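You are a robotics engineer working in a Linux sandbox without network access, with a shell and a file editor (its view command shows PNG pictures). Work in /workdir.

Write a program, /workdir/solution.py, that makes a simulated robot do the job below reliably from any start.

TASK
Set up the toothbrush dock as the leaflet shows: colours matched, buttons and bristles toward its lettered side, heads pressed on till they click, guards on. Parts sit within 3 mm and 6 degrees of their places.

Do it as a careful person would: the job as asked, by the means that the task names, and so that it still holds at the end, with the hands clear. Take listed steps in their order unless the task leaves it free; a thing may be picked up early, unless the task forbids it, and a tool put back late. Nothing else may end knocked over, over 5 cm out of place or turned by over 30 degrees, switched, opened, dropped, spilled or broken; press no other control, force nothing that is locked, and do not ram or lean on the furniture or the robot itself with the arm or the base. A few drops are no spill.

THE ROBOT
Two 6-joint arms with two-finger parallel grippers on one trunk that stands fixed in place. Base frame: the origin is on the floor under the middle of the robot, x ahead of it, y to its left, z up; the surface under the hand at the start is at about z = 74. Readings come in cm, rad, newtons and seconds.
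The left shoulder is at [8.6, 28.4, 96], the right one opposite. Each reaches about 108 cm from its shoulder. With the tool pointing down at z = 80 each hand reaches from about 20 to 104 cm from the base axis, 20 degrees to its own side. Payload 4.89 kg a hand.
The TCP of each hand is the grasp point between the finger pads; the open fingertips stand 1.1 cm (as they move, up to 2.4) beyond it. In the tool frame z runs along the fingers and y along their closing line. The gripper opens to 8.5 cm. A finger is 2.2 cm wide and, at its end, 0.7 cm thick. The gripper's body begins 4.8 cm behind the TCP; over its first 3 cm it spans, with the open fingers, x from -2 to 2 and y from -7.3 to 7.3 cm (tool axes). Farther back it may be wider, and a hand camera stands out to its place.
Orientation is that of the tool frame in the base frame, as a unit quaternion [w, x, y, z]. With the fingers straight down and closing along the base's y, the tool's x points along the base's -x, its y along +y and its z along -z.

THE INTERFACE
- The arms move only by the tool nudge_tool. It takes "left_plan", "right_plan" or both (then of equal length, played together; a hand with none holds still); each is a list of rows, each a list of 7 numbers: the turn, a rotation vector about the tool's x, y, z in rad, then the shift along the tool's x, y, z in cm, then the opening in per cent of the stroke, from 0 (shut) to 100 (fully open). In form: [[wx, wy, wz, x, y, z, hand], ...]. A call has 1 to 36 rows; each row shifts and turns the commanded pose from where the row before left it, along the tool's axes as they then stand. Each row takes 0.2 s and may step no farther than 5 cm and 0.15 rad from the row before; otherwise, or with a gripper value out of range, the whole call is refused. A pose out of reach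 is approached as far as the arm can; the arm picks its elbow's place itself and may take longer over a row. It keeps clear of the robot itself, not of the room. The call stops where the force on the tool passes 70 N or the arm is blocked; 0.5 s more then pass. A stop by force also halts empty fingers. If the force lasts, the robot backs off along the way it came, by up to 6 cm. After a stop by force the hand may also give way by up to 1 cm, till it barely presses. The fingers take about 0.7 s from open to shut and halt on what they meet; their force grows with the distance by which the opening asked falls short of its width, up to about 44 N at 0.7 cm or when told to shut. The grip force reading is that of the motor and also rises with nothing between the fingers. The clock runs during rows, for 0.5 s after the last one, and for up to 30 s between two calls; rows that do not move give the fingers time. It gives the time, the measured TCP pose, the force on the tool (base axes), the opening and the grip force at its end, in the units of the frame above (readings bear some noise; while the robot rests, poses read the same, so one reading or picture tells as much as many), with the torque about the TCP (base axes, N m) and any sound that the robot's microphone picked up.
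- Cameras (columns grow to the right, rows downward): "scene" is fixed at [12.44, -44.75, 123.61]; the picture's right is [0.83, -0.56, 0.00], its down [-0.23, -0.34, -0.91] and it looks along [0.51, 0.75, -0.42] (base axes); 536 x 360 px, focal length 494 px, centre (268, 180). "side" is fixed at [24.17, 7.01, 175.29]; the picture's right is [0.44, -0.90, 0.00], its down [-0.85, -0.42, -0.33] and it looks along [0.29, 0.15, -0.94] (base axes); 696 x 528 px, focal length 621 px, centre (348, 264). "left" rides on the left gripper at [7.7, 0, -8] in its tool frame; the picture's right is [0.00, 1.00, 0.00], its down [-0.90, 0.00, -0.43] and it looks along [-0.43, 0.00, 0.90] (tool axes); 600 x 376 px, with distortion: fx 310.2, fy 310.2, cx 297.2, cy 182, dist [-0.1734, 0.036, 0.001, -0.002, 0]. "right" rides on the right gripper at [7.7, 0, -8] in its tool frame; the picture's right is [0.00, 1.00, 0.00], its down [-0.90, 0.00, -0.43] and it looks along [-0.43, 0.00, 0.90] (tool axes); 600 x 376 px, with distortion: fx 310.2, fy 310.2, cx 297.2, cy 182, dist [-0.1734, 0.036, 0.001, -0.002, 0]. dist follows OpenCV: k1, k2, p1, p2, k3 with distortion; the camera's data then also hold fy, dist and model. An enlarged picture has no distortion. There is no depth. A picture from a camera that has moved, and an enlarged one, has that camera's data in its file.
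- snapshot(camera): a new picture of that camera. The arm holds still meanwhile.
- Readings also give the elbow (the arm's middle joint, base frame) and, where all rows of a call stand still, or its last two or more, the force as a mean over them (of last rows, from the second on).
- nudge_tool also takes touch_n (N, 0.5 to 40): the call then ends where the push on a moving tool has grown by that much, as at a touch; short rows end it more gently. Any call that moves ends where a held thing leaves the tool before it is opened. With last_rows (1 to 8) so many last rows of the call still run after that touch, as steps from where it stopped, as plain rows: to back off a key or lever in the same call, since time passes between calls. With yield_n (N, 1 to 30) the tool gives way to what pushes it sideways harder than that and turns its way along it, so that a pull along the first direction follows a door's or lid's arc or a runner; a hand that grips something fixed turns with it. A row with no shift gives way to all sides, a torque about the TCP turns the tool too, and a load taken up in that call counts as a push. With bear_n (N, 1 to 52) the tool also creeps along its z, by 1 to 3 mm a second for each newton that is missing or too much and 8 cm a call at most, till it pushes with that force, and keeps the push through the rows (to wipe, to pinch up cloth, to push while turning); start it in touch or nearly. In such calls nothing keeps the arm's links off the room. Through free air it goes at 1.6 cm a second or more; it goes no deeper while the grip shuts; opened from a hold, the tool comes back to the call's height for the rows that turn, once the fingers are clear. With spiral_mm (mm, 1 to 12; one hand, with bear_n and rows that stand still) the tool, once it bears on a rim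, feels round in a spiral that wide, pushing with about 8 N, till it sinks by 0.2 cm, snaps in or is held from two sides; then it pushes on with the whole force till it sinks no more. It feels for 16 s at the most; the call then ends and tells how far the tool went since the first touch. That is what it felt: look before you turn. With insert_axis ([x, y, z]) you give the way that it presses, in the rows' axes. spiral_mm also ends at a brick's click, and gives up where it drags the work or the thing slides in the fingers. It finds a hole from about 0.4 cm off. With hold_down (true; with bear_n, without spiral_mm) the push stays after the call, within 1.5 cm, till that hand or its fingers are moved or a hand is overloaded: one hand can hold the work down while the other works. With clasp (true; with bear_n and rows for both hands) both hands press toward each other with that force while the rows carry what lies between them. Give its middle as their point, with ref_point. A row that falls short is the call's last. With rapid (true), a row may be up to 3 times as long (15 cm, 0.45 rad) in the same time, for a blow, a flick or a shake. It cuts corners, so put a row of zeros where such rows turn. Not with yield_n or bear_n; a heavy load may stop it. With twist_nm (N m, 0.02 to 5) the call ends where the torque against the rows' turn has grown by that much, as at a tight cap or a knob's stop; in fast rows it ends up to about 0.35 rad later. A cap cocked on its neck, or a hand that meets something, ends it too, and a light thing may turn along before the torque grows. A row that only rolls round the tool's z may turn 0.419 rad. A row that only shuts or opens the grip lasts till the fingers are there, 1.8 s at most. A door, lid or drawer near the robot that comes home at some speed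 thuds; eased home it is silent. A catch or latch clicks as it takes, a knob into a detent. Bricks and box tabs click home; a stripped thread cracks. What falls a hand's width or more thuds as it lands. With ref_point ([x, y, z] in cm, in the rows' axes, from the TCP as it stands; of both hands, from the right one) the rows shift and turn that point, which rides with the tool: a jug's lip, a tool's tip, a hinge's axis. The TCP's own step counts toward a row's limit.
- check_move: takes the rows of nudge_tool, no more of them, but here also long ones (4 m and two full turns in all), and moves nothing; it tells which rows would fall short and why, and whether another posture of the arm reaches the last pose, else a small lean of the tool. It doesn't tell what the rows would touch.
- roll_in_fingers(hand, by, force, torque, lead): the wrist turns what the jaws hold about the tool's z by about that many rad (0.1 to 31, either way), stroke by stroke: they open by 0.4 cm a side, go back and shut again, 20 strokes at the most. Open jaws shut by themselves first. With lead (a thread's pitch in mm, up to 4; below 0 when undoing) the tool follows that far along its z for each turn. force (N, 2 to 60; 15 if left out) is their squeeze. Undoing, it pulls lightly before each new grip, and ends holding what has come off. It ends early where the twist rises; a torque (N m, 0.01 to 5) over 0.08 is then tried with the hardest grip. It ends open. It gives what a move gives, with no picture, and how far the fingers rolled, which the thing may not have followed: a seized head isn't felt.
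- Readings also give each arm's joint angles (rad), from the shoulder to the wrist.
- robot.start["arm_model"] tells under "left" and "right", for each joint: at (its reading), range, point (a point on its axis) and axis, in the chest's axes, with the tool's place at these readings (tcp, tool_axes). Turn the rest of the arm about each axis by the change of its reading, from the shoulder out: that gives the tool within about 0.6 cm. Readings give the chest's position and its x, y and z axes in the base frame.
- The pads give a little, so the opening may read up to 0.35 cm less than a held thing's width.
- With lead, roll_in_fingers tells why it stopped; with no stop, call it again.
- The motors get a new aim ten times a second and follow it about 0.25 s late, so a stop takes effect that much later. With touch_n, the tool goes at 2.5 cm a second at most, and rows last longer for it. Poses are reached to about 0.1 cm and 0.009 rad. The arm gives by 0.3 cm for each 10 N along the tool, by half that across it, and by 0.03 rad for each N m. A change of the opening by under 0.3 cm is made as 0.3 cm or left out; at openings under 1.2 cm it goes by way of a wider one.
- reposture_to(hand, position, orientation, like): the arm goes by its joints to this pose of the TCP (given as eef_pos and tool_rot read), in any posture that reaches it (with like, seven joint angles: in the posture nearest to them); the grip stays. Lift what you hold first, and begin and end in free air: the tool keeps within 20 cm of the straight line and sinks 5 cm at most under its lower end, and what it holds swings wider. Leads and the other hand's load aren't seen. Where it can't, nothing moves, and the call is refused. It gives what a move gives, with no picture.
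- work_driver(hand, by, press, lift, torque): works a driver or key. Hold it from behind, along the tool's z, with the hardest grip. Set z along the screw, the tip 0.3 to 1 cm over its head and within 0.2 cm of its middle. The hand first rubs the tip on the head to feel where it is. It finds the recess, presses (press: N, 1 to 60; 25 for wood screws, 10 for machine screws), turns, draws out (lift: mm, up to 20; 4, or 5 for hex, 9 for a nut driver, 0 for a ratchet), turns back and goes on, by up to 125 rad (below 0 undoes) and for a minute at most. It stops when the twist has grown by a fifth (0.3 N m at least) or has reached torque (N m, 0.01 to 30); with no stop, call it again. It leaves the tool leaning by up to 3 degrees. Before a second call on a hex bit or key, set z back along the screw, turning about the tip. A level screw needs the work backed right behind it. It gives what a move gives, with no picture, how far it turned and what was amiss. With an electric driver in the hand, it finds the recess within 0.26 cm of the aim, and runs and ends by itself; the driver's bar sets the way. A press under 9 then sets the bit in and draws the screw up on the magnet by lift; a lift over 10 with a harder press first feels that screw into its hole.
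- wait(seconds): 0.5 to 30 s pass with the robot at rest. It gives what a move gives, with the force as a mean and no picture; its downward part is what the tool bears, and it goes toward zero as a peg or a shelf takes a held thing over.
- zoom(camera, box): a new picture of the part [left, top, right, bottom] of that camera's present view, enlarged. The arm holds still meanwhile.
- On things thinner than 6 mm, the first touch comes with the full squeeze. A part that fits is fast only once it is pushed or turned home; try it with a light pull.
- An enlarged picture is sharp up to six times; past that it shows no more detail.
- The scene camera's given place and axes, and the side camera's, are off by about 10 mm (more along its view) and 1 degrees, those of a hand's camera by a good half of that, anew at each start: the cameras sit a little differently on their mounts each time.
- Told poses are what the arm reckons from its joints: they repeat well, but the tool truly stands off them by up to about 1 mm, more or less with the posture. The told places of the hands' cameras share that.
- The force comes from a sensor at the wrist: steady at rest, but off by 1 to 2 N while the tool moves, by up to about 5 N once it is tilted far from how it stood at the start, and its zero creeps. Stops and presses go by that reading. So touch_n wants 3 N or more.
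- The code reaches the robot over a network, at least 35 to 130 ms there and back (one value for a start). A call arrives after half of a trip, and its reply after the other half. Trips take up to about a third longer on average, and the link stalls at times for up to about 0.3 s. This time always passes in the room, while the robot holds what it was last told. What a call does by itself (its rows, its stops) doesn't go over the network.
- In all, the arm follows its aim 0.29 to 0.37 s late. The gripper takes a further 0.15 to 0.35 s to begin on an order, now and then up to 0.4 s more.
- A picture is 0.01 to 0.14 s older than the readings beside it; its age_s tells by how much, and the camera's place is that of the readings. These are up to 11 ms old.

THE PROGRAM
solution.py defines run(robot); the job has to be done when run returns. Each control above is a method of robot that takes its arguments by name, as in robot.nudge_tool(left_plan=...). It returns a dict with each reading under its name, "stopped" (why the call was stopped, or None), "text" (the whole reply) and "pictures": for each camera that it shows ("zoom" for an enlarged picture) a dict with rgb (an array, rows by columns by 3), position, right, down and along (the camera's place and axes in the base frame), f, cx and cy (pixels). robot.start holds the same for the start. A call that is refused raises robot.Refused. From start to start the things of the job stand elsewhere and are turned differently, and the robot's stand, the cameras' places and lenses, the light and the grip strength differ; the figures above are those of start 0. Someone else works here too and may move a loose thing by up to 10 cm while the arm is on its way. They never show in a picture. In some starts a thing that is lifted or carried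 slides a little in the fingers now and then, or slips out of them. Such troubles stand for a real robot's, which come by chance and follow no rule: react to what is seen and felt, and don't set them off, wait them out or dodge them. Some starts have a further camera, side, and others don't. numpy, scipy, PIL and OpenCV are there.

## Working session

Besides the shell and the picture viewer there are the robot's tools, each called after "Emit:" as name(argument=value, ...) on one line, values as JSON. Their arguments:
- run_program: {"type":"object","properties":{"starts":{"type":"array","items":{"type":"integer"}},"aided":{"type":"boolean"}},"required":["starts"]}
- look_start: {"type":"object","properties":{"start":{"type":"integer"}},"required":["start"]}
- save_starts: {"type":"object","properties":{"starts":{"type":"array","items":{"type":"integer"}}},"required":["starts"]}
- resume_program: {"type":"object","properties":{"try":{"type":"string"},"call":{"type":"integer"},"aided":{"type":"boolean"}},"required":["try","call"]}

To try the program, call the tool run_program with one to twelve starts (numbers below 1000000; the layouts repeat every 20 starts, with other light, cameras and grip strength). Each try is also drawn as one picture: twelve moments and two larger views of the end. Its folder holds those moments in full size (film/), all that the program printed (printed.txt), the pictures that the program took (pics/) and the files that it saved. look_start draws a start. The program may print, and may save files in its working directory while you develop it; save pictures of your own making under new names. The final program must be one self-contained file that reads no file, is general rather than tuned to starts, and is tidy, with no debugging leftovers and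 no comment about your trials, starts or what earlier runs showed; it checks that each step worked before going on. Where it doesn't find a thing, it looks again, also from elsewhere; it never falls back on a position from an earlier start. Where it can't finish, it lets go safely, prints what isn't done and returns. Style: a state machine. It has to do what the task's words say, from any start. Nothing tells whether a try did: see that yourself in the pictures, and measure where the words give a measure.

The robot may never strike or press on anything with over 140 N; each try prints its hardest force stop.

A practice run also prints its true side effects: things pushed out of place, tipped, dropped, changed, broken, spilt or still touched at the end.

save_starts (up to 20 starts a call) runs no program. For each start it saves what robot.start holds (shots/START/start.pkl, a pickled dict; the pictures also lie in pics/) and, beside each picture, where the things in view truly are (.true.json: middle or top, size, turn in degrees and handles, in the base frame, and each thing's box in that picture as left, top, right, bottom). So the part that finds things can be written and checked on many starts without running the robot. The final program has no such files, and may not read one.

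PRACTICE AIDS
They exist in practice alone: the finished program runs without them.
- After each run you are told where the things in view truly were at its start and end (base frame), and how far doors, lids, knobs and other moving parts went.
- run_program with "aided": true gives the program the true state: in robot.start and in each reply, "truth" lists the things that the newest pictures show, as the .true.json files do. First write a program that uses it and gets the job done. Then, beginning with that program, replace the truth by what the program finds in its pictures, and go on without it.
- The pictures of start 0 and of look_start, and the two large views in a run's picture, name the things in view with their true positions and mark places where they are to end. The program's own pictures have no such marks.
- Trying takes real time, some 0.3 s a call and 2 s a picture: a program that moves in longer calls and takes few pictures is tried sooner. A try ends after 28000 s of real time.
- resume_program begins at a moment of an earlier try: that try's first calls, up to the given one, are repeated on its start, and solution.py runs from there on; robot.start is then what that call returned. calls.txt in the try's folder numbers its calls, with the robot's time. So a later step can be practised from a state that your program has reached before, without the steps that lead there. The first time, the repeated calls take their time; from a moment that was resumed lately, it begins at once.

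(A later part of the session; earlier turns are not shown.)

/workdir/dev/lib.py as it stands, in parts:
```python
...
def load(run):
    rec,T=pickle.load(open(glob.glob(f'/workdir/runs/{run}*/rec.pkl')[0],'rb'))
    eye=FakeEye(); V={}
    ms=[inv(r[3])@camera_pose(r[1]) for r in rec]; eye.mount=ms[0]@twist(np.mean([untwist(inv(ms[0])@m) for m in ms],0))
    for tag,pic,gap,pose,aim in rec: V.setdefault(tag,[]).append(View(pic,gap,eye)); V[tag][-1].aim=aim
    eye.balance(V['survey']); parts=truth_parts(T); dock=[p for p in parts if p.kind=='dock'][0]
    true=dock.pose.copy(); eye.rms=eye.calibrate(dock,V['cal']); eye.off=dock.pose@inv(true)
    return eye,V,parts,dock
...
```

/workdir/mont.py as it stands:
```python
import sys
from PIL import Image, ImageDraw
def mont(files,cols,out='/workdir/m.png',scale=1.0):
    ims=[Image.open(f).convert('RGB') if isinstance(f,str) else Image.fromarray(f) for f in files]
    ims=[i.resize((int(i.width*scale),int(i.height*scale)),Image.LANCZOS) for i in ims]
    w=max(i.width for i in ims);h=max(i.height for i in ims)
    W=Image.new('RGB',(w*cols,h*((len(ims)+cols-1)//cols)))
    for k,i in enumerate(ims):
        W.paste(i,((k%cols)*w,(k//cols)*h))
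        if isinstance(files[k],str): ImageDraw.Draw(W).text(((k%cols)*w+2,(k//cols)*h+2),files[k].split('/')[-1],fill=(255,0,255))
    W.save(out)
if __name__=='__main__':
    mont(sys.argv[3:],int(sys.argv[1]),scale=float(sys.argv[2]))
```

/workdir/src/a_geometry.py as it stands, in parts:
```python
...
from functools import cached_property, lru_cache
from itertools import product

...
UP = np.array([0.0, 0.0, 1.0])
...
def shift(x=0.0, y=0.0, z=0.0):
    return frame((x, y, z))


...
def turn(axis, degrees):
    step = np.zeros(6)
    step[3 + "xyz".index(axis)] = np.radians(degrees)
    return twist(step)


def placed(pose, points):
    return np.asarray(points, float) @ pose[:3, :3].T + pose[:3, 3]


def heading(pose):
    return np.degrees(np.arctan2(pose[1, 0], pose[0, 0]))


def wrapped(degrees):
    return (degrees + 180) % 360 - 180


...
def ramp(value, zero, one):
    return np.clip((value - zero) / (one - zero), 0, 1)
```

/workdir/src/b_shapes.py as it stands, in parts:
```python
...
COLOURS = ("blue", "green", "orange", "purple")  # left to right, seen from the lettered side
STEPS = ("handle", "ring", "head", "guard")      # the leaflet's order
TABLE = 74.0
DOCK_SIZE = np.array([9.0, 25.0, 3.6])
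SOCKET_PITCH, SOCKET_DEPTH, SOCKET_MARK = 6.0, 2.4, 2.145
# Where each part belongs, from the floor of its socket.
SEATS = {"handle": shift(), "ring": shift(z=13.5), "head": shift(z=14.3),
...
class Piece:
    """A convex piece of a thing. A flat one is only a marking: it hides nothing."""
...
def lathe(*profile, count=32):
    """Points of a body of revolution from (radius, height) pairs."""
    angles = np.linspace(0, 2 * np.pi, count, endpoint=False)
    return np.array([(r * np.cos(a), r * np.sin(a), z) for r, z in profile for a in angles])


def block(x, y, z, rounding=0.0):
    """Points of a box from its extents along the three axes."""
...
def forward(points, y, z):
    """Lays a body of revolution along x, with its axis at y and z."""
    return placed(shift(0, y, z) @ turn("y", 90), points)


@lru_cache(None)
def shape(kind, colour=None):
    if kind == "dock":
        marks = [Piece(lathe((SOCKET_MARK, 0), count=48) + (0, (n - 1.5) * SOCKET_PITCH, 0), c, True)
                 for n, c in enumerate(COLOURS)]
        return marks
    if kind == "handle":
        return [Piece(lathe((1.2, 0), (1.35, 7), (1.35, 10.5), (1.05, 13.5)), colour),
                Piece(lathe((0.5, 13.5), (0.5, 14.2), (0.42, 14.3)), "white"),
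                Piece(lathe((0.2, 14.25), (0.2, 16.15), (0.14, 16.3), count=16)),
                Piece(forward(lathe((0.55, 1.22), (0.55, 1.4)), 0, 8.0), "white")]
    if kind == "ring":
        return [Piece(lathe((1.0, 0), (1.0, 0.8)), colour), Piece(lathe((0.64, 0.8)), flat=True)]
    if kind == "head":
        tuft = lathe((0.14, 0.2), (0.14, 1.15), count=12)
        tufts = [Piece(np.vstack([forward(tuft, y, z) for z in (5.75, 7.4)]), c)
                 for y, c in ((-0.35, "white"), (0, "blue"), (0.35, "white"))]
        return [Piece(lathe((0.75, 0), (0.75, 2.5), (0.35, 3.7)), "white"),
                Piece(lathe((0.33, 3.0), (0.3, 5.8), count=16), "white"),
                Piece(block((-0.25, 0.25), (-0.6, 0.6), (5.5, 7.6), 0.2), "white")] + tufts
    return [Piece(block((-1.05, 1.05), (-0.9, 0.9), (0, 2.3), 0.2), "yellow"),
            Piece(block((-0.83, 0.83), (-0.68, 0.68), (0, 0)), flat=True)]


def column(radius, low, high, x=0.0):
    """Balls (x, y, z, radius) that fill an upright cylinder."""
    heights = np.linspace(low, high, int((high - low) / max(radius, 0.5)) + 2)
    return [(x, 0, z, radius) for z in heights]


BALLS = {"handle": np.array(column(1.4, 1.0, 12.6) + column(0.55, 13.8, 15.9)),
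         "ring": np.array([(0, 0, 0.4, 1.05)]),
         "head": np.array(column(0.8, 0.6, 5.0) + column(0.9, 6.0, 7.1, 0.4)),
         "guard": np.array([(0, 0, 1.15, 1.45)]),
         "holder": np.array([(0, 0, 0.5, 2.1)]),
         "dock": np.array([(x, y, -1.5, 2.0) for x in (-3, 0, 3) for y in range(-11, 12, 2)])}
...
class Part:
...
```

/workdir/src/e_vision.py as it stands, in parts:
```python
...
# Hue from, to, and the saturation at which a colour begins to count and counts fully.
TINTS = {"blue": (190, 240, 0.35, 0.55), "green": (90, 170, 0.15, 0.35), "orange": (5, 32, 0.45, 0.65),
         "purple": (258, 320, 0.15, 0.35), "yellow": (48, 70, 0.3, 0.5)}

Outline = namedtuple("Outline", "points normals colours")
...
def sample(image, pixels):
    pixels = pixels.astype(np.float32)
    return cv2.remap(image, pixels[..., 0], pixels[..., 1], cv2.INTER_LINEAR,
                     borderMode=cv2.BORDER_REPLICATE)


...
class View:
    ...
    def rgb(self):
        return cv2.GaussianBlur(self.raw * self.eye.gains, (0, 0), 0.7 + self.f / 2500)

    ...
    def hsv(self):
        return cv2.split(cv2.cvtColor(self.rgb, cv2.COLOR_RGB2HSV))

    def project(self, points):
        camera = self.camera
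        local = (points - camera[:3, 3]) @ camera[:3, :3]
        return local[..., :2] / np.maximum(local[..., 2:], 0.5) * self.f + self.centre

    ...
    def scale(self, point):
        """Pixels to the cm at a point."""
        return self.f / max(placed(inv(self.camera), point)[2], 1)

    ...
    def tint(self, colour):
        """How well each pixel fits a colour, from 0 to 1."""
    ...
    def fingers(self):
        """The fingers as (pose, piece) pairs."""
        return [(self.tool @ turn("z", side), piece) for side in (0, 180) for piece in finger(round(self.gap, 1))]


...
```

View /workdir/m1.png

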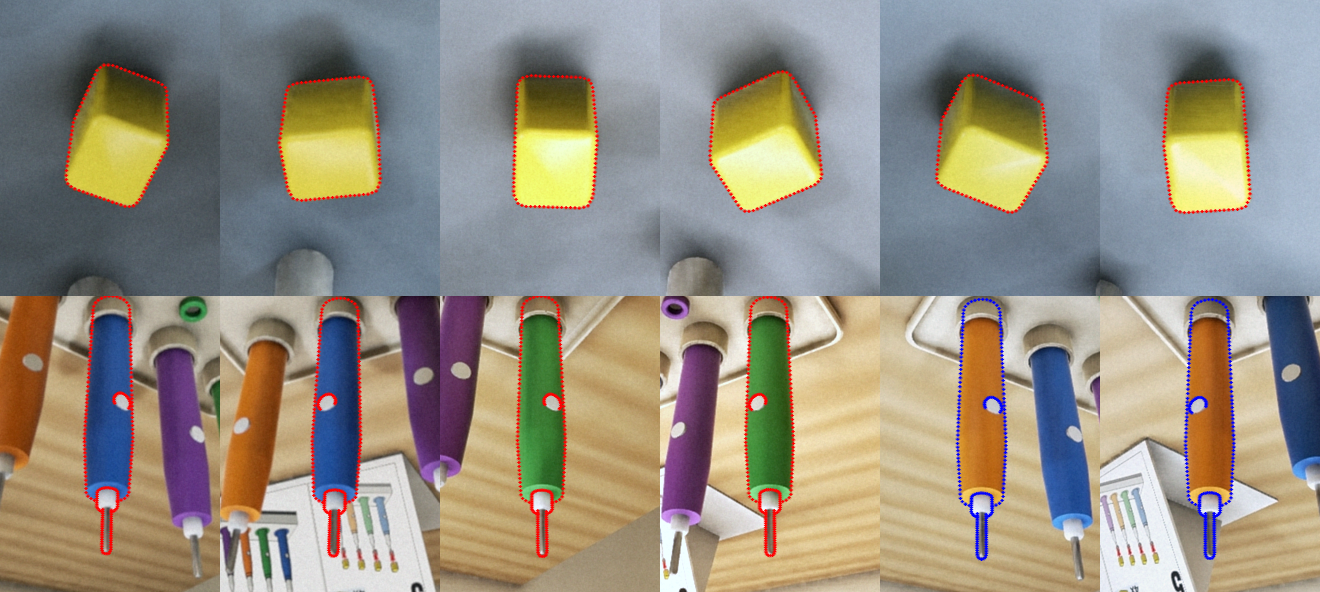

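View /workdir/m.png

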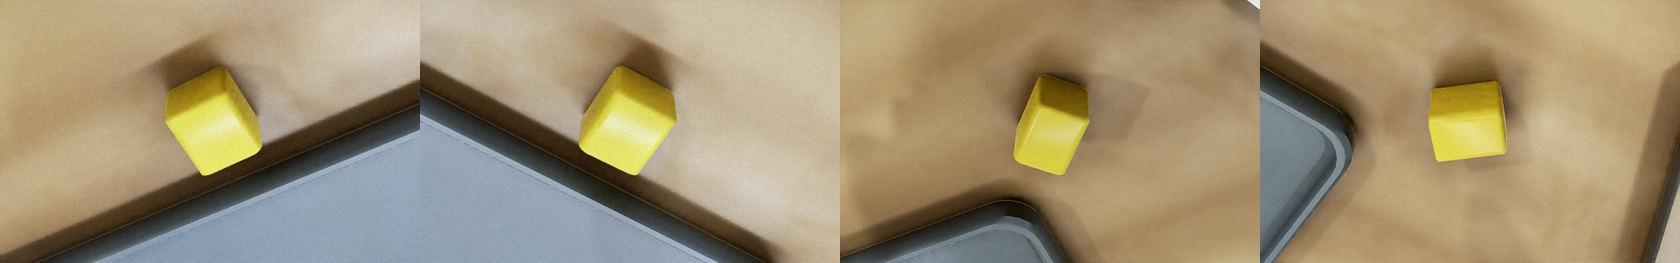

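```bash
cd /workdir; python3 - <<'EOF'
s=open('src/b_shapes.py').read()
a=s.index('@lru_cache(None)\ndef shape'); b=s.index('def column')
s=s[:a]+'''@lru_cache(None)
def shape(kind, colour=None):
    if kind == "dock":
        mark = lathe((SOCKET_MARK, 0), count=48)
        return [Piece(mark + SOCKETS[c], c, flat=True) for c in COLOURS]
    if kind == "handle":
        return [Piece(lathe((1.3, 0), (1.31, 10.5), (1.05, 13.48)), colour),
                Piece(lathe((0.5, 13.48), (0.5, 14.17), (0.42, 14.27)), "white"),
                Piece(lathe((0.21, 14.22), (0.21, 16.11), (0.15, 16.26), count=16)),
                Piece(forward(lathe((0.51, 1.3), (0.51, 1.38)), 0, 8.78), "white")]
    if kind == "ring":
        return [Piece(lathe((0.92, 0), (0.97, 0.05), (0.97, 0.74), (0.92, 0.79)), colour),
                Piece(lathe((0.63, 0.79)), flat=True)]
    if kind == "head":
        tuft = lathe((0.12, 0.15), (0.12, 1.13), count=12)
        tufts = [Piece(np.vstack([forward(tuft, y, z) for z in (5.64, 7.34)]), c)
                 for y, c in ((-0.37, "white"), (0, "blue"), (0.37, "white"))]
        return [Piece(lathe((0.735, 0), (0.735, 2.33), (0.37, 3.55)), "white"),
                Piece(lathe((0.37, 3.0), (0.29, 5.8), count=16), "white"),
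                Piece(block((-0.37, 0.24), (-0.62, 0.62), (5.44, 7.57), 0.25), "white")] + tufts
    shell = block((-1.03, 1.03), (-0.88, 0.88), (-0.26, 2.35), 0.26)
    return [Piece(np.maximum(shell, (-9, -9, 0)), "yellow"),
            Piece(block((-0.83, 0.83), (-0.68, 0.68), (0, 0)), flat=True)]


'''+s[b:]
s=s.replace('''DOCK_SIZE = np.array([9.0, 25.0, 3.6])
SOCKET_PITCH, SOCKET_DEPTH, SOCKET_MARK = 6.0, 2.4, 2.145
''','''DOCK_HEIGHT, SOCKET_DEPTH, SOCKET_MARK = 3.6, 2.4, 2.145
# The dock's frame lies in the middle of its top, with x toward the lettered side.
SOCKETS = {colour: np.array([0.0, 6.0 * n - 9.0, 0.0]) for n, colour in enumerate(COLOURS)}
''')
open('src/b_shapes.py','w').write(s)
EOF
cat > src/f_survey.py <<'EOF'
# -------------------------------------------------------------------------------------- survey

CELL = 0.25
GRID = np.stack(np.meshgrid(np.arange(30, 100, CELL), np.arange(-45, 95, CELL), indexing="ij"), -1)


def disc(radius):
    reach = np.arange(-int(radius), int(radius) + 1)
    return (np.hypot(reach, reach[:, None]) <= radius).astype(np.uint8)


def offset(chart, x, y):
    """The chart with the value from (x, y) cm away at each cell."""
    return cv2.warpAffine(chart, np.array([[1, 0, -y / CELL], [0, 1, -x / CELL]]), chart.shape[::-1])


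def peaks(chart, least, apart):
    """The chart's highest cells as (value, index), best first."""
    chart = chart.copy()
    while chart.max() > least:
        index = np.unravel_index(chart.argmax(), chart.shape)
        yield chart[index], index
        chart[norm(GRID - GRID[index], axis=2) < apart] = 0


def free_pixels(view, known, margin=0.3):
    """1 where neither the fingers nor the known things cover the view."""
    solids = [placed(pose, piece.points) for pose, piece in view.fingers()]
    for part in known:
        body = [DOCK_BODY] if part.kind == "dock" else [piece.points for piece in part.shape]
        solids += [placed(part.pose, points) for points in body]
    free = np.ones(view.raw.shape[:2], np.float32)
    for points in solids:
        corners = cv2.convexHull(view.project(points).round().astype(np.int32))
        cv2.fillConvexPoly(free, corners, 0)
        cv2.polylines(free, [corners], True, 0, int(2 * margin * view.scale(points.mean(0))) + 1)
    free[[0, -1]] = free[:, [0, -1]] = 0
    return free


def gathered(views, layers, masks, points):
    """The mean of the views' layers at the points, over the views that see them."""
    total = sum(sample(np.dstack([layer * mask, mask]), view.project(points))
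                for view, layer, mask in zip(views, layers, masks))
    return total[..., 0] / (total[..., 1] + 0.2)


def plane(height, grid=GRID):
    return np.dstack([grid, np.full(grid.shape[:2], height)])


def stands_out(view, colour):
    """How much each pixel looks like a small thing of a colour."""
    if colour != "white":
        return view.tint(colour)
    pale = view.rgb.min(2)
    ground = cv2.morphologyEx(pale, cv2.MORPH_OPEN, disc(view.f / 22))
    return ramp(pale / (ground + 0.05), 1.1, 1.45) * ramp(view.hsv[1], 0.4, 0.2)


def dock_guesses(views):
    """Poses at which the four coloured marks may lie, best first."""
    masks = [free_pixels(view, []) for view in views]
    band = disc(SOCKET_MARK / CELL).astype(np.float32)
    band -= np.pad(disc(1.5 / CELL), (len(band) - len(disc(1.5 / CELL))) // 2)
    marks = {colour: cv2.filter2D(gathered(views, [view.tint(colour) for view in views], masks,
                                           plane(TABLE + DOCK_HEIGHT)), -1, band / band.sum())
             for colour in COLOURS}
    poses = [turn("z", angle) for angle in range(0, 360, 4)]
    charts = np.array([np.prod([offset(marks[c], *placed(pose, SOCKETS[c])[:2]) for c in COLOURS], 0)
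                       for pose in poses]) ** 0.25
    return [(score, Part("dock", None, shift(*GRID[at], TABLE + DOCK_HEIGHT) @ poses[charts[:, at[0], at[1]].argmax()]))
            for score, at in peaks(charts.max(0), 0.08, 8)]


def part_guesses(views, kind, colour, known, table):
    """Where a part may stand or lie, as (score, part), best first."""
    masks = [free_pixels(view, known) for view in views]
    layers = [stands_out(view, colour or {"head": "white", "guard": "yellow"}[kind]) for view in views]

    def chart(height, blur):
        level = cv2.GaussianBlur(gathered(views, layers, masks, plane(table + height)), (0, 0), blur / CELL)
        return level

    def apart(level, width):
        return level - cv2.morphologyEx(level, cv2.MORPH_OPEN, disc(width / CELL))

    standing = shift(z=table + 0.3)
    if kind in ("ring", "guard"):
        options = [(apart(chart(SPINE[kind][0] + 0.3, 0.5), 2.0), standing)]
    else:
        options = [(np.min([chart(height + 0.3, 0.4) for height in SPINE[kind]], 0), standing)]
        radius, middle = BALLS[kind][0, 3], np.mean(SPINE[kind])
        level = apart(chart(radius + 0.3, 0.4), 2.5)
        for angle in range(0, 180, 6):
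            pose = shift(z=table + radius + 0.3) @ turn("z", angle) @ turn("y", 90) @ shift(z=-middle)
            along = [offset(level, *placed(pose, height * UP)[:2]) for height in SPINE[kind]]
            options.append((0.35 * (np.min(along, 0) + np.mean(along, 0)), pose))
    charts = np.array([option[0] for option in options])
    return [(score, Part(kind, colour, shift(*GRID[at]) @ options[charts[:, at[0], at[1]].argmax()][1]))
            for score, at in islice(peaks(charts.max(0), 0.1, 2.5), 12)]


SPINE = {"handle": (3.0, 5.0, 7.0, 10.0, 12.0), "ring": (0.6,), "head": (1.0, 2.5, 4.5, 6.0, 7.0), "guard": (1.3,)}
DOCK_BODY = block((-4.5, 4.5), (-12.5, 12.5), (-DOCK_HEIGHT, 0))


EOF
sed -i 's/from itertools import product/from itertools import islice, product/' src/a_geometry.py
cat > dev/t3.py <<'EOF'
exec(open('/workdir/dev/lib.py').read())
for r in ['011']+[f'012_start{n}' for n in (4,5,7,13,15,17,18)]:
    eye,V,parts,dock=load(r); S=V['survey']; t=time.time()
    err=eye.error; eye.error=np.eye(4); g=dock_guesses(S); eye.error=err
    print(r,'dock',[(round(float(s),2),round(norm((p.pose-dock.pose)[:2,3]),1),round(wrapped(heading(p.pose)-heading(dock.pose)))) for s,p in g[:3]])
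    known=[dock]
    for kind in STEPS:
        line=''
        for c in (COLOURS if kind in('handle','ring') else (None,)):
            T=[p for p in parts if p.kind==kind and p.colour==c]
            g=part_guesses(S,kind,c,known,74.)
            line+=f' | {c}:'+' '.join(f"{s:.2f}{'' if p.upright else 'L'}"+(f"[{d:.1f}]" if (d:=min(norm((p.pose-q.pose)[:2,3]) for q in T))<1.5 else '') for s,p in g[:len(T)+(2 if c else 4)])
            known+=T
        print('  ',kind,line)
    print('   t',time.time()-t)
EOF
python3 dev/t3.py | sed 's/np.float64//g'
```

```text
011 dock []
   handle  | blue:0.52[0.5] 0.13L 0.11L[0.9] | green:0.68[0.6] 0.17L 0.13L[1.3] | orange:0.81[0.4] 0.21L 0.20 | purple:0.75[0.7] 0.20 0.17L
   ring  | blue:0.50[0.3] 0.12 0.10 | green:0.73[0.3] 0.19 0.17 | orange:0.69[0.7] 0.20 0.20 | purple:0.63[0.3] 0.13 0.11
   head  | None:0.86 0.85 0.76 0.76 0.74 0.74 0.73
   guard  | None:0.83[0.2] 0.82[0.2] 0.79[0.3] 0.72[0.4] 0.25 0.21 0.20 0.20
   t 3.0861620903015137
012_start4 dock []
   handle  | blue:0.73[0.7] 0.35 0.26L | green:0.91[0.7] 0.49 0.28L | orange:0.87[0.8] 0.23 0.22L | purple:0.86[1.0] 0.50 0.37L
   ring  | blue:0.32[0.2] | green:0.63[0.2] | orange:0.55[0.3] 0.38 0.29 | purple:0.69[0.2] 0.16
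   head  | None:0.85 0.85 0.81 0.76 0.71 0.69 0.65[0.8]
   guard  | None:0.75[0.2] 0.73[0.4] 0.70[0.5] 0.66[0.6] 0.24 0.17 0.16
   t 2.6140475273132324
012_start5 dock []
   handle  | blue:0.67[0.7] 0.42 0.34 | green:0.87[0.6] 0.24 0.17L | orange:0.87[0.6] 0.24L 0.22 | purple:0.81[0.3] 0.25L 0.22L[0.9]
   ring  | blue:0.50[0.3] 0.17 0.16 | green:0.78[0.3] 0.23 0.21 | orange:0.66[0.1] 0.27 0.25 | purple:0.60[0.2] 0.22 0.21
   head  | None:0.83 0.79 0.77 0.75 0.72 0.72 0.72[0.5]
   guard  | None:0.86[0.1] 0.86[0.0] 0.84[0.1] 0.80[0.3] 0.27 0.26 0.24 0.19
   t 2.7755091190338135
012_start7 dock []
   handle  | blue:0.83[0.8] 0.37 0.28L | green:0.91[0.9] 0.56 0.30L | orange:0.76[0.6] 0.23 0.23L | purple:0.89[0.9] 0.50 0.30L
   ring  | blue:0.43 0.42 0.42 | green:0.71[0.2] | orange:0.47[0.9] 0.26 0.24 | purple:0.63[0.1]
   head  | None:0.86 0.75 0.70 0.70 0.69 0.67 0.67[0.1]
   guard  | None:0.88[0.1] 0.86[0.3] 0.85[0.1] 0.80[0.1] 0.12
   t 2.4908270835876465
012_start13 dock []
   handle  | blue:0.68[0.2] 0.23L 0.15L[0.8] | green:0.94[0.7] 0.44 0.24L | orange:0.74[0.3] 0.24L 0.20L[1.5] | purple:0.85[1.0] 0.48 0.31L
   ring  | blue:0.44[0.3] 0.24 0.20 | green:0.65[0.3] 0.26 0.24 | orange:0.66[0.7] 0.29 0.20 | purple:0.56[0.3] 0.25 0.21
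   head  | None:0.90 0.90 0.87 0.82 0.66 0.65 0.64
   guard  | None:0.69[0.3] 0.61[0.4] 0.55[0.5] 0.46[1.1] 0.25 0.22 0.20 0.20
   t 2.4566967487335205
012_start15 dock []
   handle  | blue:0.72[0.6] 0.25 0.22L | green:0.83[0.6] 0.30 0.20L | orange:0.83[0.4] 0.32L 0.22 | purple:0.84[0.5] 0.24L 0.22L[0.5]
   ring  | blue:0.44[0.1] 0.22 0.18 | green:0.73[0.2] 0.21 0.21 | orange:0.69[0.4] 0.22 0.22 | purple:0.68[0.2] 0.17 0.16
   head  | None:0.88 0.84 0.76 0.75 0.75 0.74 0.73
   guard  | None:0.83[0.2] 0.83[0.3] 0.81[0.1] 0.76[0.1] 0.29 0.27 0.19 0.17
   t 2.5910778045654297
012_start17 dock []
   handle  | blue:0.75[0.3] 0.35L 0.34L | green:0.87[1.1] 0.48[1.4] 0.21L | orange:0.77[0.7] 0.22L 0.20 | purple:0.75[0.3] 0.37L 0.27
   ring  | blue:0.56 0.50 0.44[0.3] | green:0.69[0.2] 0.22 0.21 | orange:0.64[0.3] 0.27 0.26 | purple:0.57[0.2] 0.20 0.18
   head  | None:0.81 0.81 0.78 0.78 0.76 0.75 0.75
   guard  | None:0.86[0.0] 0.85[0.3] 0.83[0.1] 0.76[0.2] 0.28 0.24 0.22 0.20
   t 2.5524909496307373
012_start18 dock []
   handle  | blue:0.52[0.3] 0.41 0.39 | green:0.77[0.1] 0.19 0.17 | orange:0.84[0.3] 0.39 0.35 | purple:0.83[0.4] 0.25 0.18L
   ring  | blue:0.44[0.2] 0.22 0.17 | green:0.71[0.0] 0.16 0.15 | orange:0.69[0.3] 0.35 0.28 | purple:0.58[0.1] 0.16 0.16
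   head  | None:0.87 0.81 0.80 0.80 0.77 0.76[0.3] 0.76[0.4]
   guard  | None:0.85[0.1] 0.85[0.0] 0.84[0.2] 0.83[0.1] 0.27 0.22 0.21 0.20
   t 2.425797939300537<string>:707: RuntimeWarning: invalid value encountered in power
```

```bash
cd /workdir; sed -i 's/for pose in poses\]) \*\* 0.25/for pose in poses]).clip(0) ** 0.25/' src/f_survey.py; cat > dev/t4.py <<'EOF'
exec(open('/workdir/dev/lib.py').read())
out=[]
for r in ['011','012_start7','012_start17']:
    eye,V,parts,dock=load(r); S=V['survey']
    known=[dock]+[p for p in parts if p.kind in('handle','ring')]
    v=S[1]
    im=np.clip(v.rgb*230,0,255).astype('u1')
    for s,p in part_guesses(S,'head',None,known,74.): cv2.circle(im,tuple(v.project(p.pose[:3,3]).astype(int).tolist()),4,(255,0,0),1)
    L=np.dstack([stands_out(v,'white')*free_pixels(v,known),v.tint('orange'),v.tint('blue')])
    out+=[im,(L*255).astype('u1')]
    masks=[free_pixels(v,[]) for v in S]
    o=np.dstack([gathered(S,[v.rgb[...,c] for v in S],masks,plane(74.6)) for c in range(3)])
    out.append(np.clip(o[::-1,::-1]*230,0,255).astype('u1').copy())
mont(out,3)
EOF
python3 dev/t4.py
```

```text
(no output)
```

View /workdir/m.png

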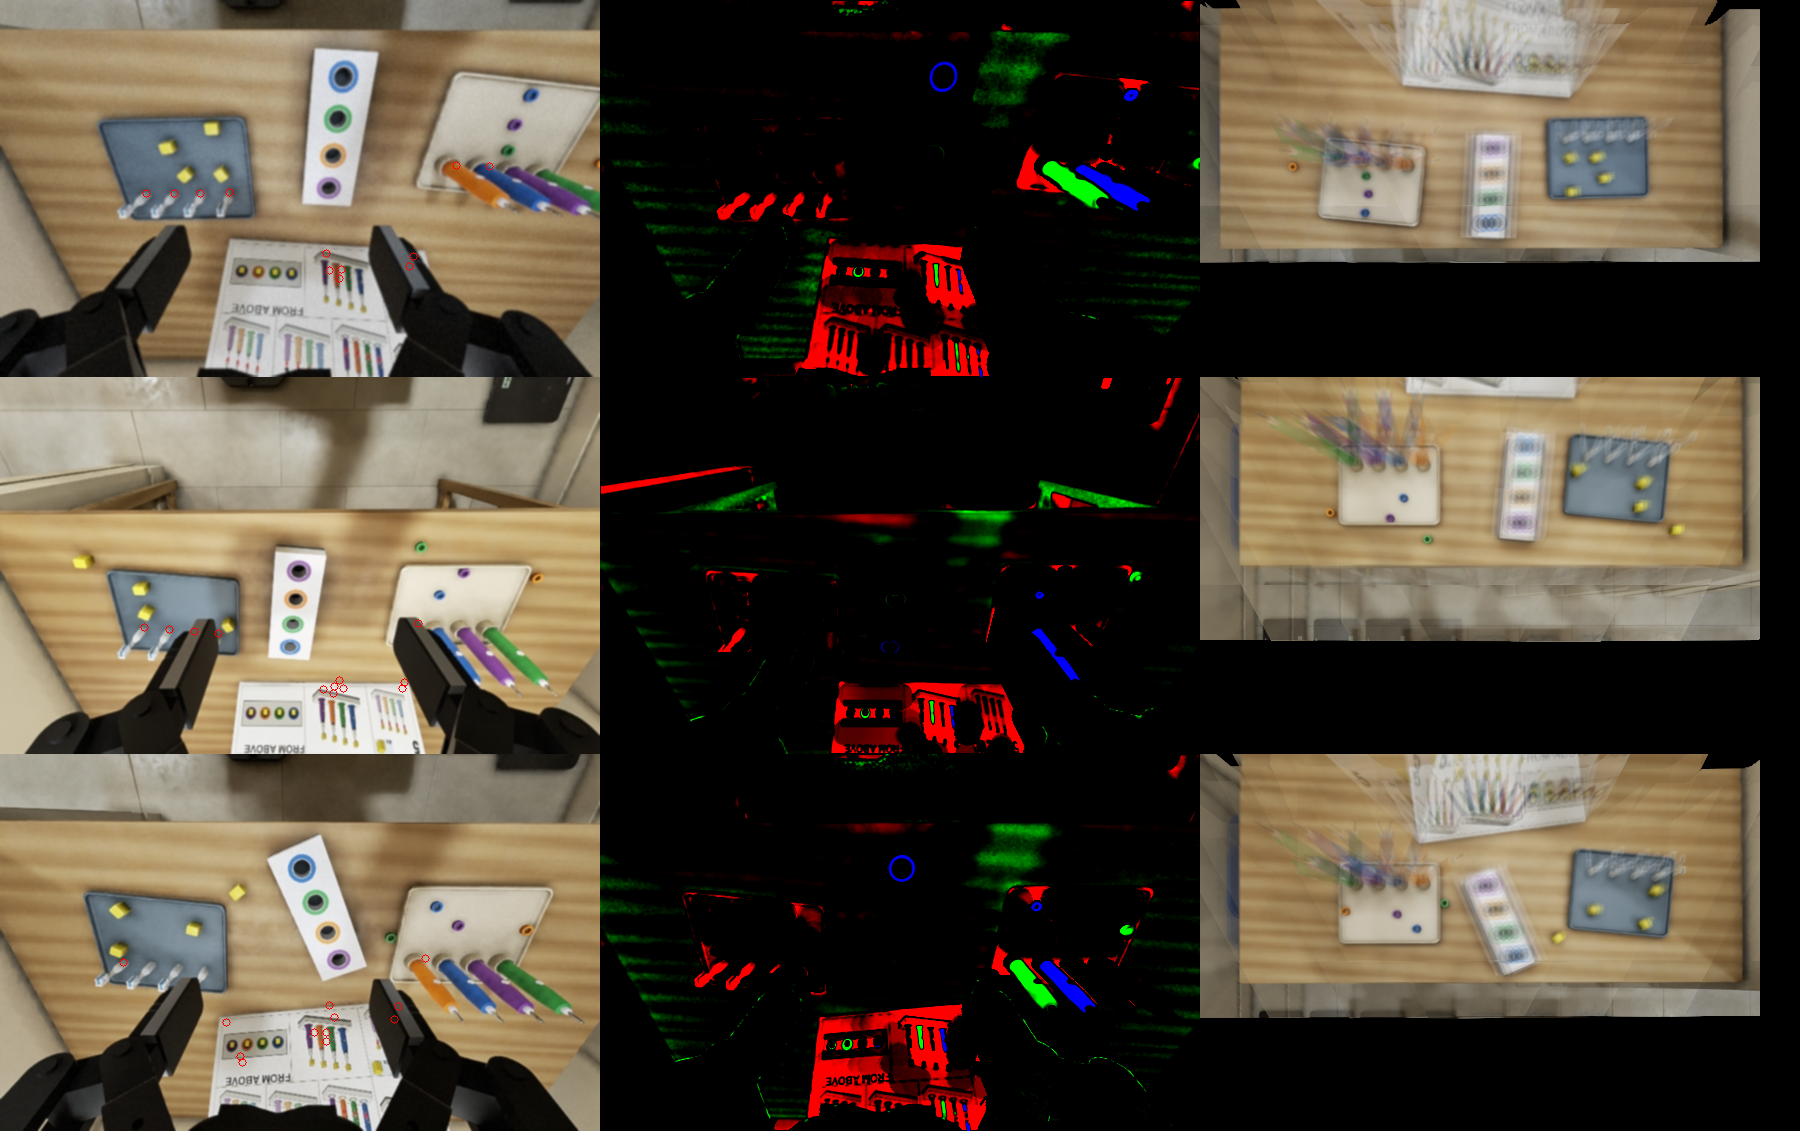

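```bash
cd /workdir; python3 - <<'EOF'
s=open('src/e_vision.py').read()
s=s.replace('''TINTS = {"blue": (190, 240, 0.35, 0.55), "green": (90, 170, 0.15, 0.35), "orange": (5, 32, 0.45, 0.65),
         "purple": (258, 320, 0.15, 0.35), "yellow": (48, 70, 0.3, 0.5)}
''','''TINTS = {"blue": (190, 240, 0.3, 0.48), "green": (90, 170, 0.15, 0.35), "orange": (5, 32, 0.45, 0.65),
         "purple": (258, 320, 0.15, 0.35), "yellow": (48, 70, 0.3, 0.5),
         "pale blue": (190, 240, 0.08, 0.2), "pale green": (90, 170, 0.06, 0.15),
         "pale orange": (5, 42, 0.1, 0.25), "pale purple": (258, 320, 0.06, 0.15)}
''')
open('src/e_vision.py','w').write(s)
s=open('src/b_shapes.py').read()
s=s.replace('Piece(mark + SOCKETS[c], c, flat=True)','Piece(mark + SOCKETS[c], "pale " + c, flat=True)')
open('src/b_shapes.py','w').write(s)
EOF
cat > src/f_survey.py <<'EOF'
# -------------------------------------------------------------------------------------- survey

CELL = 0.25
GRID = np.stack(np.meshgrid(np.arange(28, 108, CELL), np.arange(-50, 100, CELL), indexing="ij"), -1)
DOCK_BODY = block((-4.5, 4.5), (-12.5, 12.5), (-DOCK_HEIGHT, 0))
# Heights on a part's axis at which it is looked for.
SPINES = {"handle": (3.0, 5.0, 7.0, 10.0, 12.0), "ring": (0.6,), "head": (1.0, 2.5, 4.5, 6.0, 7.0),
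          "guard": (1.3,)}


def disc(radius):
    reach = np.arange(-int(radius), int(radius) + 1)
    return (np.hypot(reach, reach[:, None]) <= radius).astype(np.uint8)


def opened(image, radius):
    """The image without what is bright and narrower than twice the radius."""
    return cv2.morphologyEx(image, cv2.MORPH_OPEN, disc(radius))


def offset(chart, way):
    """The chart with the value from some way off at each cell."""
    return cv2.warpAffine(chart, np.array([[1, 0, -way[1] / CELL], [0, 1, -way[0] / CELL]]), chart.shape[::-1])


def largest_patch(mask):
    count, labels, stats, _ = cv2.connectedComponentsWithStats(mask.astype(np.uint8))
    return labels == 1 + (stats[1:, cv2.CC_STAT_AREA].argmax() if count > 1 else 0)


def best_poses(charts, poses, least, apart):
    """From one chart of scores for each pose: the best places as (score, pose there), best first."""
    charts = np.array(charts)
    best = charts.max(0)
    while best.max() > least:
        row, column = np.unravel_index(best.argmax(), best.shape)
        yield best[row, column], shift(*GRID[row, column]) @ poses[charts[:, row, column].argmax()]
        best[norm(GRID - GRID[row, column], axis=2) < apart] = 0


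def free_pixels(view, known=()):
    """1 where neither the fingers nor the known things cover the view."""
    solids = [placed(pose, piece.points) for pose, piece in view.fingers()]
    for part in known:
        body = [DOCK_BODY] if part.kind == "dock" else [piece.points for piece in part.shape]
        solids += [placed(part.pose, points) for points in body]
    free = np.ones(view.raw.shape[:2], np.float32)
    for points in solids:
        corners = cv2.convexHull(view.project(points).round().astype(np.int32))
        cv2.fillConvexPoly(free, corners, 0)
        cv2.polylines(free, [corners], True, 0, int(0.5 * view.scale(points.mean(0))) + 1)
    free[[0, -1]] = free[:, [0, -1]] = 0
    return free


def stands_out(view, colour):
    """How much each pixel looks like a small thing of a colour."""
    if colour != "white":
        return view.tint(colour)
    pale = view.rgb.min(2)
    return ramp(pale / (opened(pale, view.f / 22) + 0.05), 1.1, 1.45) * ramp(view.hsv[1], 0.4, 0.2)


class Survey:
    """Wide views of the table, laid over each other on level planes."""

    def __init__(self, views):
        self.views = views

    def charter(self, layer, known=()):
        """A function that charts a layer of the views at a height, as a mean over those that see it."""
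        masks = [free_pixels(view, known)[..., None] for view in self.views]
        stacks = [np.dstack([np.atleast_3d(layer(view)) * mask, mask]) for view, mask in zip(self.views, masks)]

        def chart(height):
            points = np.dstack([GRID, np.full(GRID.shape[:2], height)])
            total = sum(sample(stack, view.project(points)) for view, stack in zip(self.views, stacks))
            return np.squeeze(total[..., :-1] / (total[..., -1:] + 0.2))

        return chart

    def docks(self):
        """Poses at which the four coloured marks may lie on a white ground, best first."""
        height = TABLE + DOCK_HEIGHT
        band = disc(SOCKET_MARK / CELL) - np.pad(disc(1.5 / CELL), 2).astype(np.float32)
        white = cv2.blur(self.charter(lambda view: view.tint("white"))(height), (5, 5))
        marks = {colour: cv2.filter2D(self.charter(lambda view: view.tint("pale " + colour))(height), -1,
                                      band / band.sum()) for colour in COLOURS}
        poses = [shift(z=height) @ turn("z", angle) for angle in range(0, 360, 4)]
        charts = [np.prod([offset(marks[c], placed(pose, SOCKETS[c])) for c in COLOURS], 0).clip(0) ** 0.25
                  * np.min([offset(white, placed(pose, (x, y, 0))) for x in (-3, 3) for y in (-6, 0, 6)], 0)
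                  for pose in poses]
        return [(score, Part("dock", None, pose)) for score, pose in islice(best_poses(charts, poses, 0.05, 8), 3)]

    def ground(self, dock, parts):
        """Charts of the table's top and of how far its bare places lie from anything, and the leaflet's balls."""
        table = dock.pose[2, 3] - DOCK_HEIGHT
        rgb = self.charter(lambda view: view.rgb, [dock, *parts])(table)
        tone = cv2.blur(rgb / (rgb.sum(2, keepdims=True) + 1e-3), (3, 3))
        around = abs(norm(GRID - dock.pose[:2, 3], axis=2) - 17) < 4
        plain = (norm(tone - np.median(tone[around], 0), axis=2) < 0.055).astype(np.uint8)
        top = np.zeros_like(plain)
        outskirts = cv2.findNonZero(largest_patch(opened(plain, 0.7 / CELL)).astype(np.uint8))
        cv2.fillConvexPoly(top, cv2.convexHull(outskirts), 1)
        rim = cv2.distanceTransform(np.pad(top, 1), cv2.DIST_L2, 5)[1:-1, 1:-1] * CELL
        bare = np.minimum(cv2.distanceTransform(plain, cv2.DIST_L2, 5) * CELL, rim - 2)
        paper = (norm(tone - 1 / 3, axis=2) < 0.03) & (rgb.min(2) > 0.45) & (GRID[..., 0] > dock.pose[0, 3] + 5)
        sheet = largest_patch(opened(cv2.dilate(paper.astype(np.uint8), disc(0.5 / CELL)), 2 / CELL))
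        foot = [GRID[sheet[:, n].argmax(), n] for n in np.flatnonzero(sheet.any(0))[::10]]
        leaflet = [(x + 2 + 0.4 * z, y, table + z, 2.0) for x, y in foot for z in np.arange(1, 28, 2.5)]
        return top, bare, np.array(leaflet).reshape(-1, 4)

    def parts(self, kind, colour, known, table, top):
        """Where a part may stand or lie, as (score, part), best first."""
        tint = colour or {"head": "white", "guard": "yellow"}[kind]
        chart = self.charter(lambda view: stands_out(view, tint), known)

        def level(height):
            soft = cv2.GaussianBlur(chart(table + 0.3 + height), (0, 0), 0.4 / CELL)
            return (soft - opened(soft, 2.5 / CELL)) * top

        poses, charts = [shift(z=table + 0.3)], [np.min([level(height) for height in SPINES[kind]], 0)]
        if len(SPINES[kind]) > 1:
            radius = BALLS[kind][0, 3]
            low = level(radius)
            for angle in range(0, 180, 6):
                poses.append(shift(z=table + 0.3 + radius) @ turn("z", angle) @ turn("y", 90)
                             @ shift(z=-np.mean(SPINES[kind])))
                along = [offset(low, placed(poses[-1], height * UP)) for height in SPINES[kind]]
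                charts.append(0.35 * (np.min(along, 0) + np.mean(along, 0)))
        return [(score, Part(kind, colour, pose)) for score, pose in islice(best_poses(charts, poses, 0.1, 2.5), 12)]


EOF
cat > dev/t3.py <<'EOF'
exec(open('/workdir/dev/lib.py').read())
out=[]
for r in ['011']+[f'012_start{n}' for n in (4,5,7,13,15,17,18)]:
    eye,V,parts,dock=load(r); S=Survey(V['survey']); t=time.time()
    err=eye.error; eye.error=np.eye(4); g=S.docks(); eye.error=err
    print(r,'dock',[(round(float(s),2),round(norm((p.pose-dock.pose)[:2,3]),1),round(wrapped(heading(p.pose)-heading(dock.pose)))) for s,p in g[:3]])
    known=[dock]; top,bare,leaf=S.ground(dock,[])
    o=np.clip(S.charter(lambda v:v.rgb)(74)*200,0,255).astype('u1'); o[top==0]//=2; o[(bare>3.2)&(bare<3.6)]=(0,0,255)
    for b in leaf[leaf[:,2]<76]: cv2.circle(o,(int((b[1]+50)/CELL),int((b[0]-28)/CELL)),8,(255,0,0))
    out.append(o[::-1,::-1].copy())
    for kind in STEPS:
        line=''
        for c in (COLOURS if kind in('handle','ring') else (None,)):
            T=[p for p in parts if p.kind==kind and p.colour==c]
            g=S.parts(kind,c,known,74.,top)
            line+=f' | {c}:'+' '.join(f"{s:.2f}{'' if p.upright else 'L'}"+(f"[{d:.1f}]" if (d:=min(norm((p.pose-q.pose)[:2,3]) for q in T))<1.5 else '') for s,p in g[:len(T)+(1 if c else 3)])
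            known+=T
        if kind!='guard': print('  ',kind,line)
mont(out,3)
EOF
python3 dev/t3.py | sed 's/np.float64//g'
```

```text
011 dock [(0.87, (0.8), 1), (0.08, (29.3), 5), (0.06, (48.7), -131)]
   handle  | blue:0.56[0.5] 0.15 | green:0.58[0.6] 0.17L | orange:0.72[0.1] 0.20L | purple:0.72[0.5] 0.18L
   ring  | blue:0.65[0.3] 0.18 | green:0.80[0.3] 0.24 | orange:0.80[0.5] 0.25 | purple:0.68[0.3] 0.18
   head  | None:0.77 0.72 0.64 0.62[0.3] 0.60[0.1] 0.57[0.7]
012_start4 dock [(0.55, (0.3), 0), (0.06, (30.5), 40)]
   handle  | blue:0.71[0.9] 0.47 | green:0.88[0.5] 0.41 | orange:0.75[0.8] 0.22L | purple:0.84[1.0] 0.48
   ring  | blue:0.48[0.2] 0.30 | green:0.70[0.2] 0.36 | orange:0.66[0.3] 0.43 | purple:0.77[0.3] 0.25
   head  | None:0.82 0.78 0.75 0.50 0.50[1.0] 0.49
012_start5 dock [(0.83, (0.7), 1), (0.07, (34.2), -135), (0.06, (29.2), 25)]
   handle  | blue:0.58[0.7] 0.21 | green:0.73[0.9] 0.31 | orange:0.68[0.6] 0.23L | purple:0.70[0.6] 0.24L
   ring  | blue:0.66[0.3] 0.25 | green:0.86[0.3] 0.30 | orange:0.72[0.1] 0.36 | purple:0.65[0.2] 0.31
   head  | None:0.73 0.69 0.64 0.62 0.58[0.5] 0.56L
012_start7 dock [(0.84, (0.5), -1)]
   handle  | blue:0.79[0.8] 0.40 | green:0.87[0.9] 0.54 | orange:0.66[0.5] 0.29 | purple:0.76[0.9] 0.49
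   ring  | blue:0.58[0.2] 0.46 | green:0.79[0.5] 0.35 | orange:0.55[0.5] 0.30 | purple:0.70[0.1] 0.24
   head  | None:0.65 0.60[0.1] 0.59 0.56 0.56[0.3] 0.54[0.3]
012_start13 dock [(0.71, (0.6), 0), (0.08, (24.4), -80), (0.08, (44.1), 148)]
   handle  | blue:0.69[0.2] 0.23L | green:0.90[0.7] 0.38 | orange:0.68[0.3] 0.23L | purple:0.83[1.0] 0.48
   ring  | blue:0.59[0.3] 0.32 | green:0.72[0.3] 0.33 | orange:0.74[0.7] 0.35 | purple:0.60[0.5] 0.31
   head  | None:0.89 0.88 0.88 0.55L 0.53 0.52
012_start15 dock [(0.42, (1.1), 0), (0.08, (30.4), -132)]
   handle  | blue:0.69[0.6] 0.28 | green:0.79[0.6] 0.28 | orange:0.65[0.5] 0.32L | purple:0.73[0.7] 0.36
   ring  | blue:0.59[0.4] 0.30 | green:0.80[0.2] 0.29 | orange:0.79[0.2] 0.51 | purple:0.74[0.2] 0.22
   head  | None:0.79 0.73 0.71 0.70 0.59[0.6] 0.55
012_start17 dock [(0.64, (0.5), -2), (0.07, (32.3), -110)]
   handle  | blue:0.69[0.3] 0.36L | green:0.83[1.1] 0.48[1.4] | orange:0.63[0.5] 0.22L | purple:0.74[0.3] 0.36L
   ring  | blue:0.62 0.57 | green:0.76[0.2] 0.26 | orange:0.71[0.1] 0.32 | purple:0.61[0.2] 0.26
   head  | None:0.72 0.67 0.66 0.65 0.56 0.53L
012_start18 dock [(0.8, (0.8), -2), (0.07, (50.5), 102)]
   handle  | blue:0.47[0.6] 0.24 | green:0.67[0.2] 0.14 | orange:0.76[0.3] 0.21 | purple:0.75[0.3] 0.18L
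   ring  | blue:0.56[0.5] 0.32 | green:0.75[0.2] 0.23 | orange:0.83[0.3] 0.47 | purple:0.62[0.2] 0.20
   head  | None:0.80 0.76 0.75[0.3] 0.75[0.4] 0.74 0.72
```

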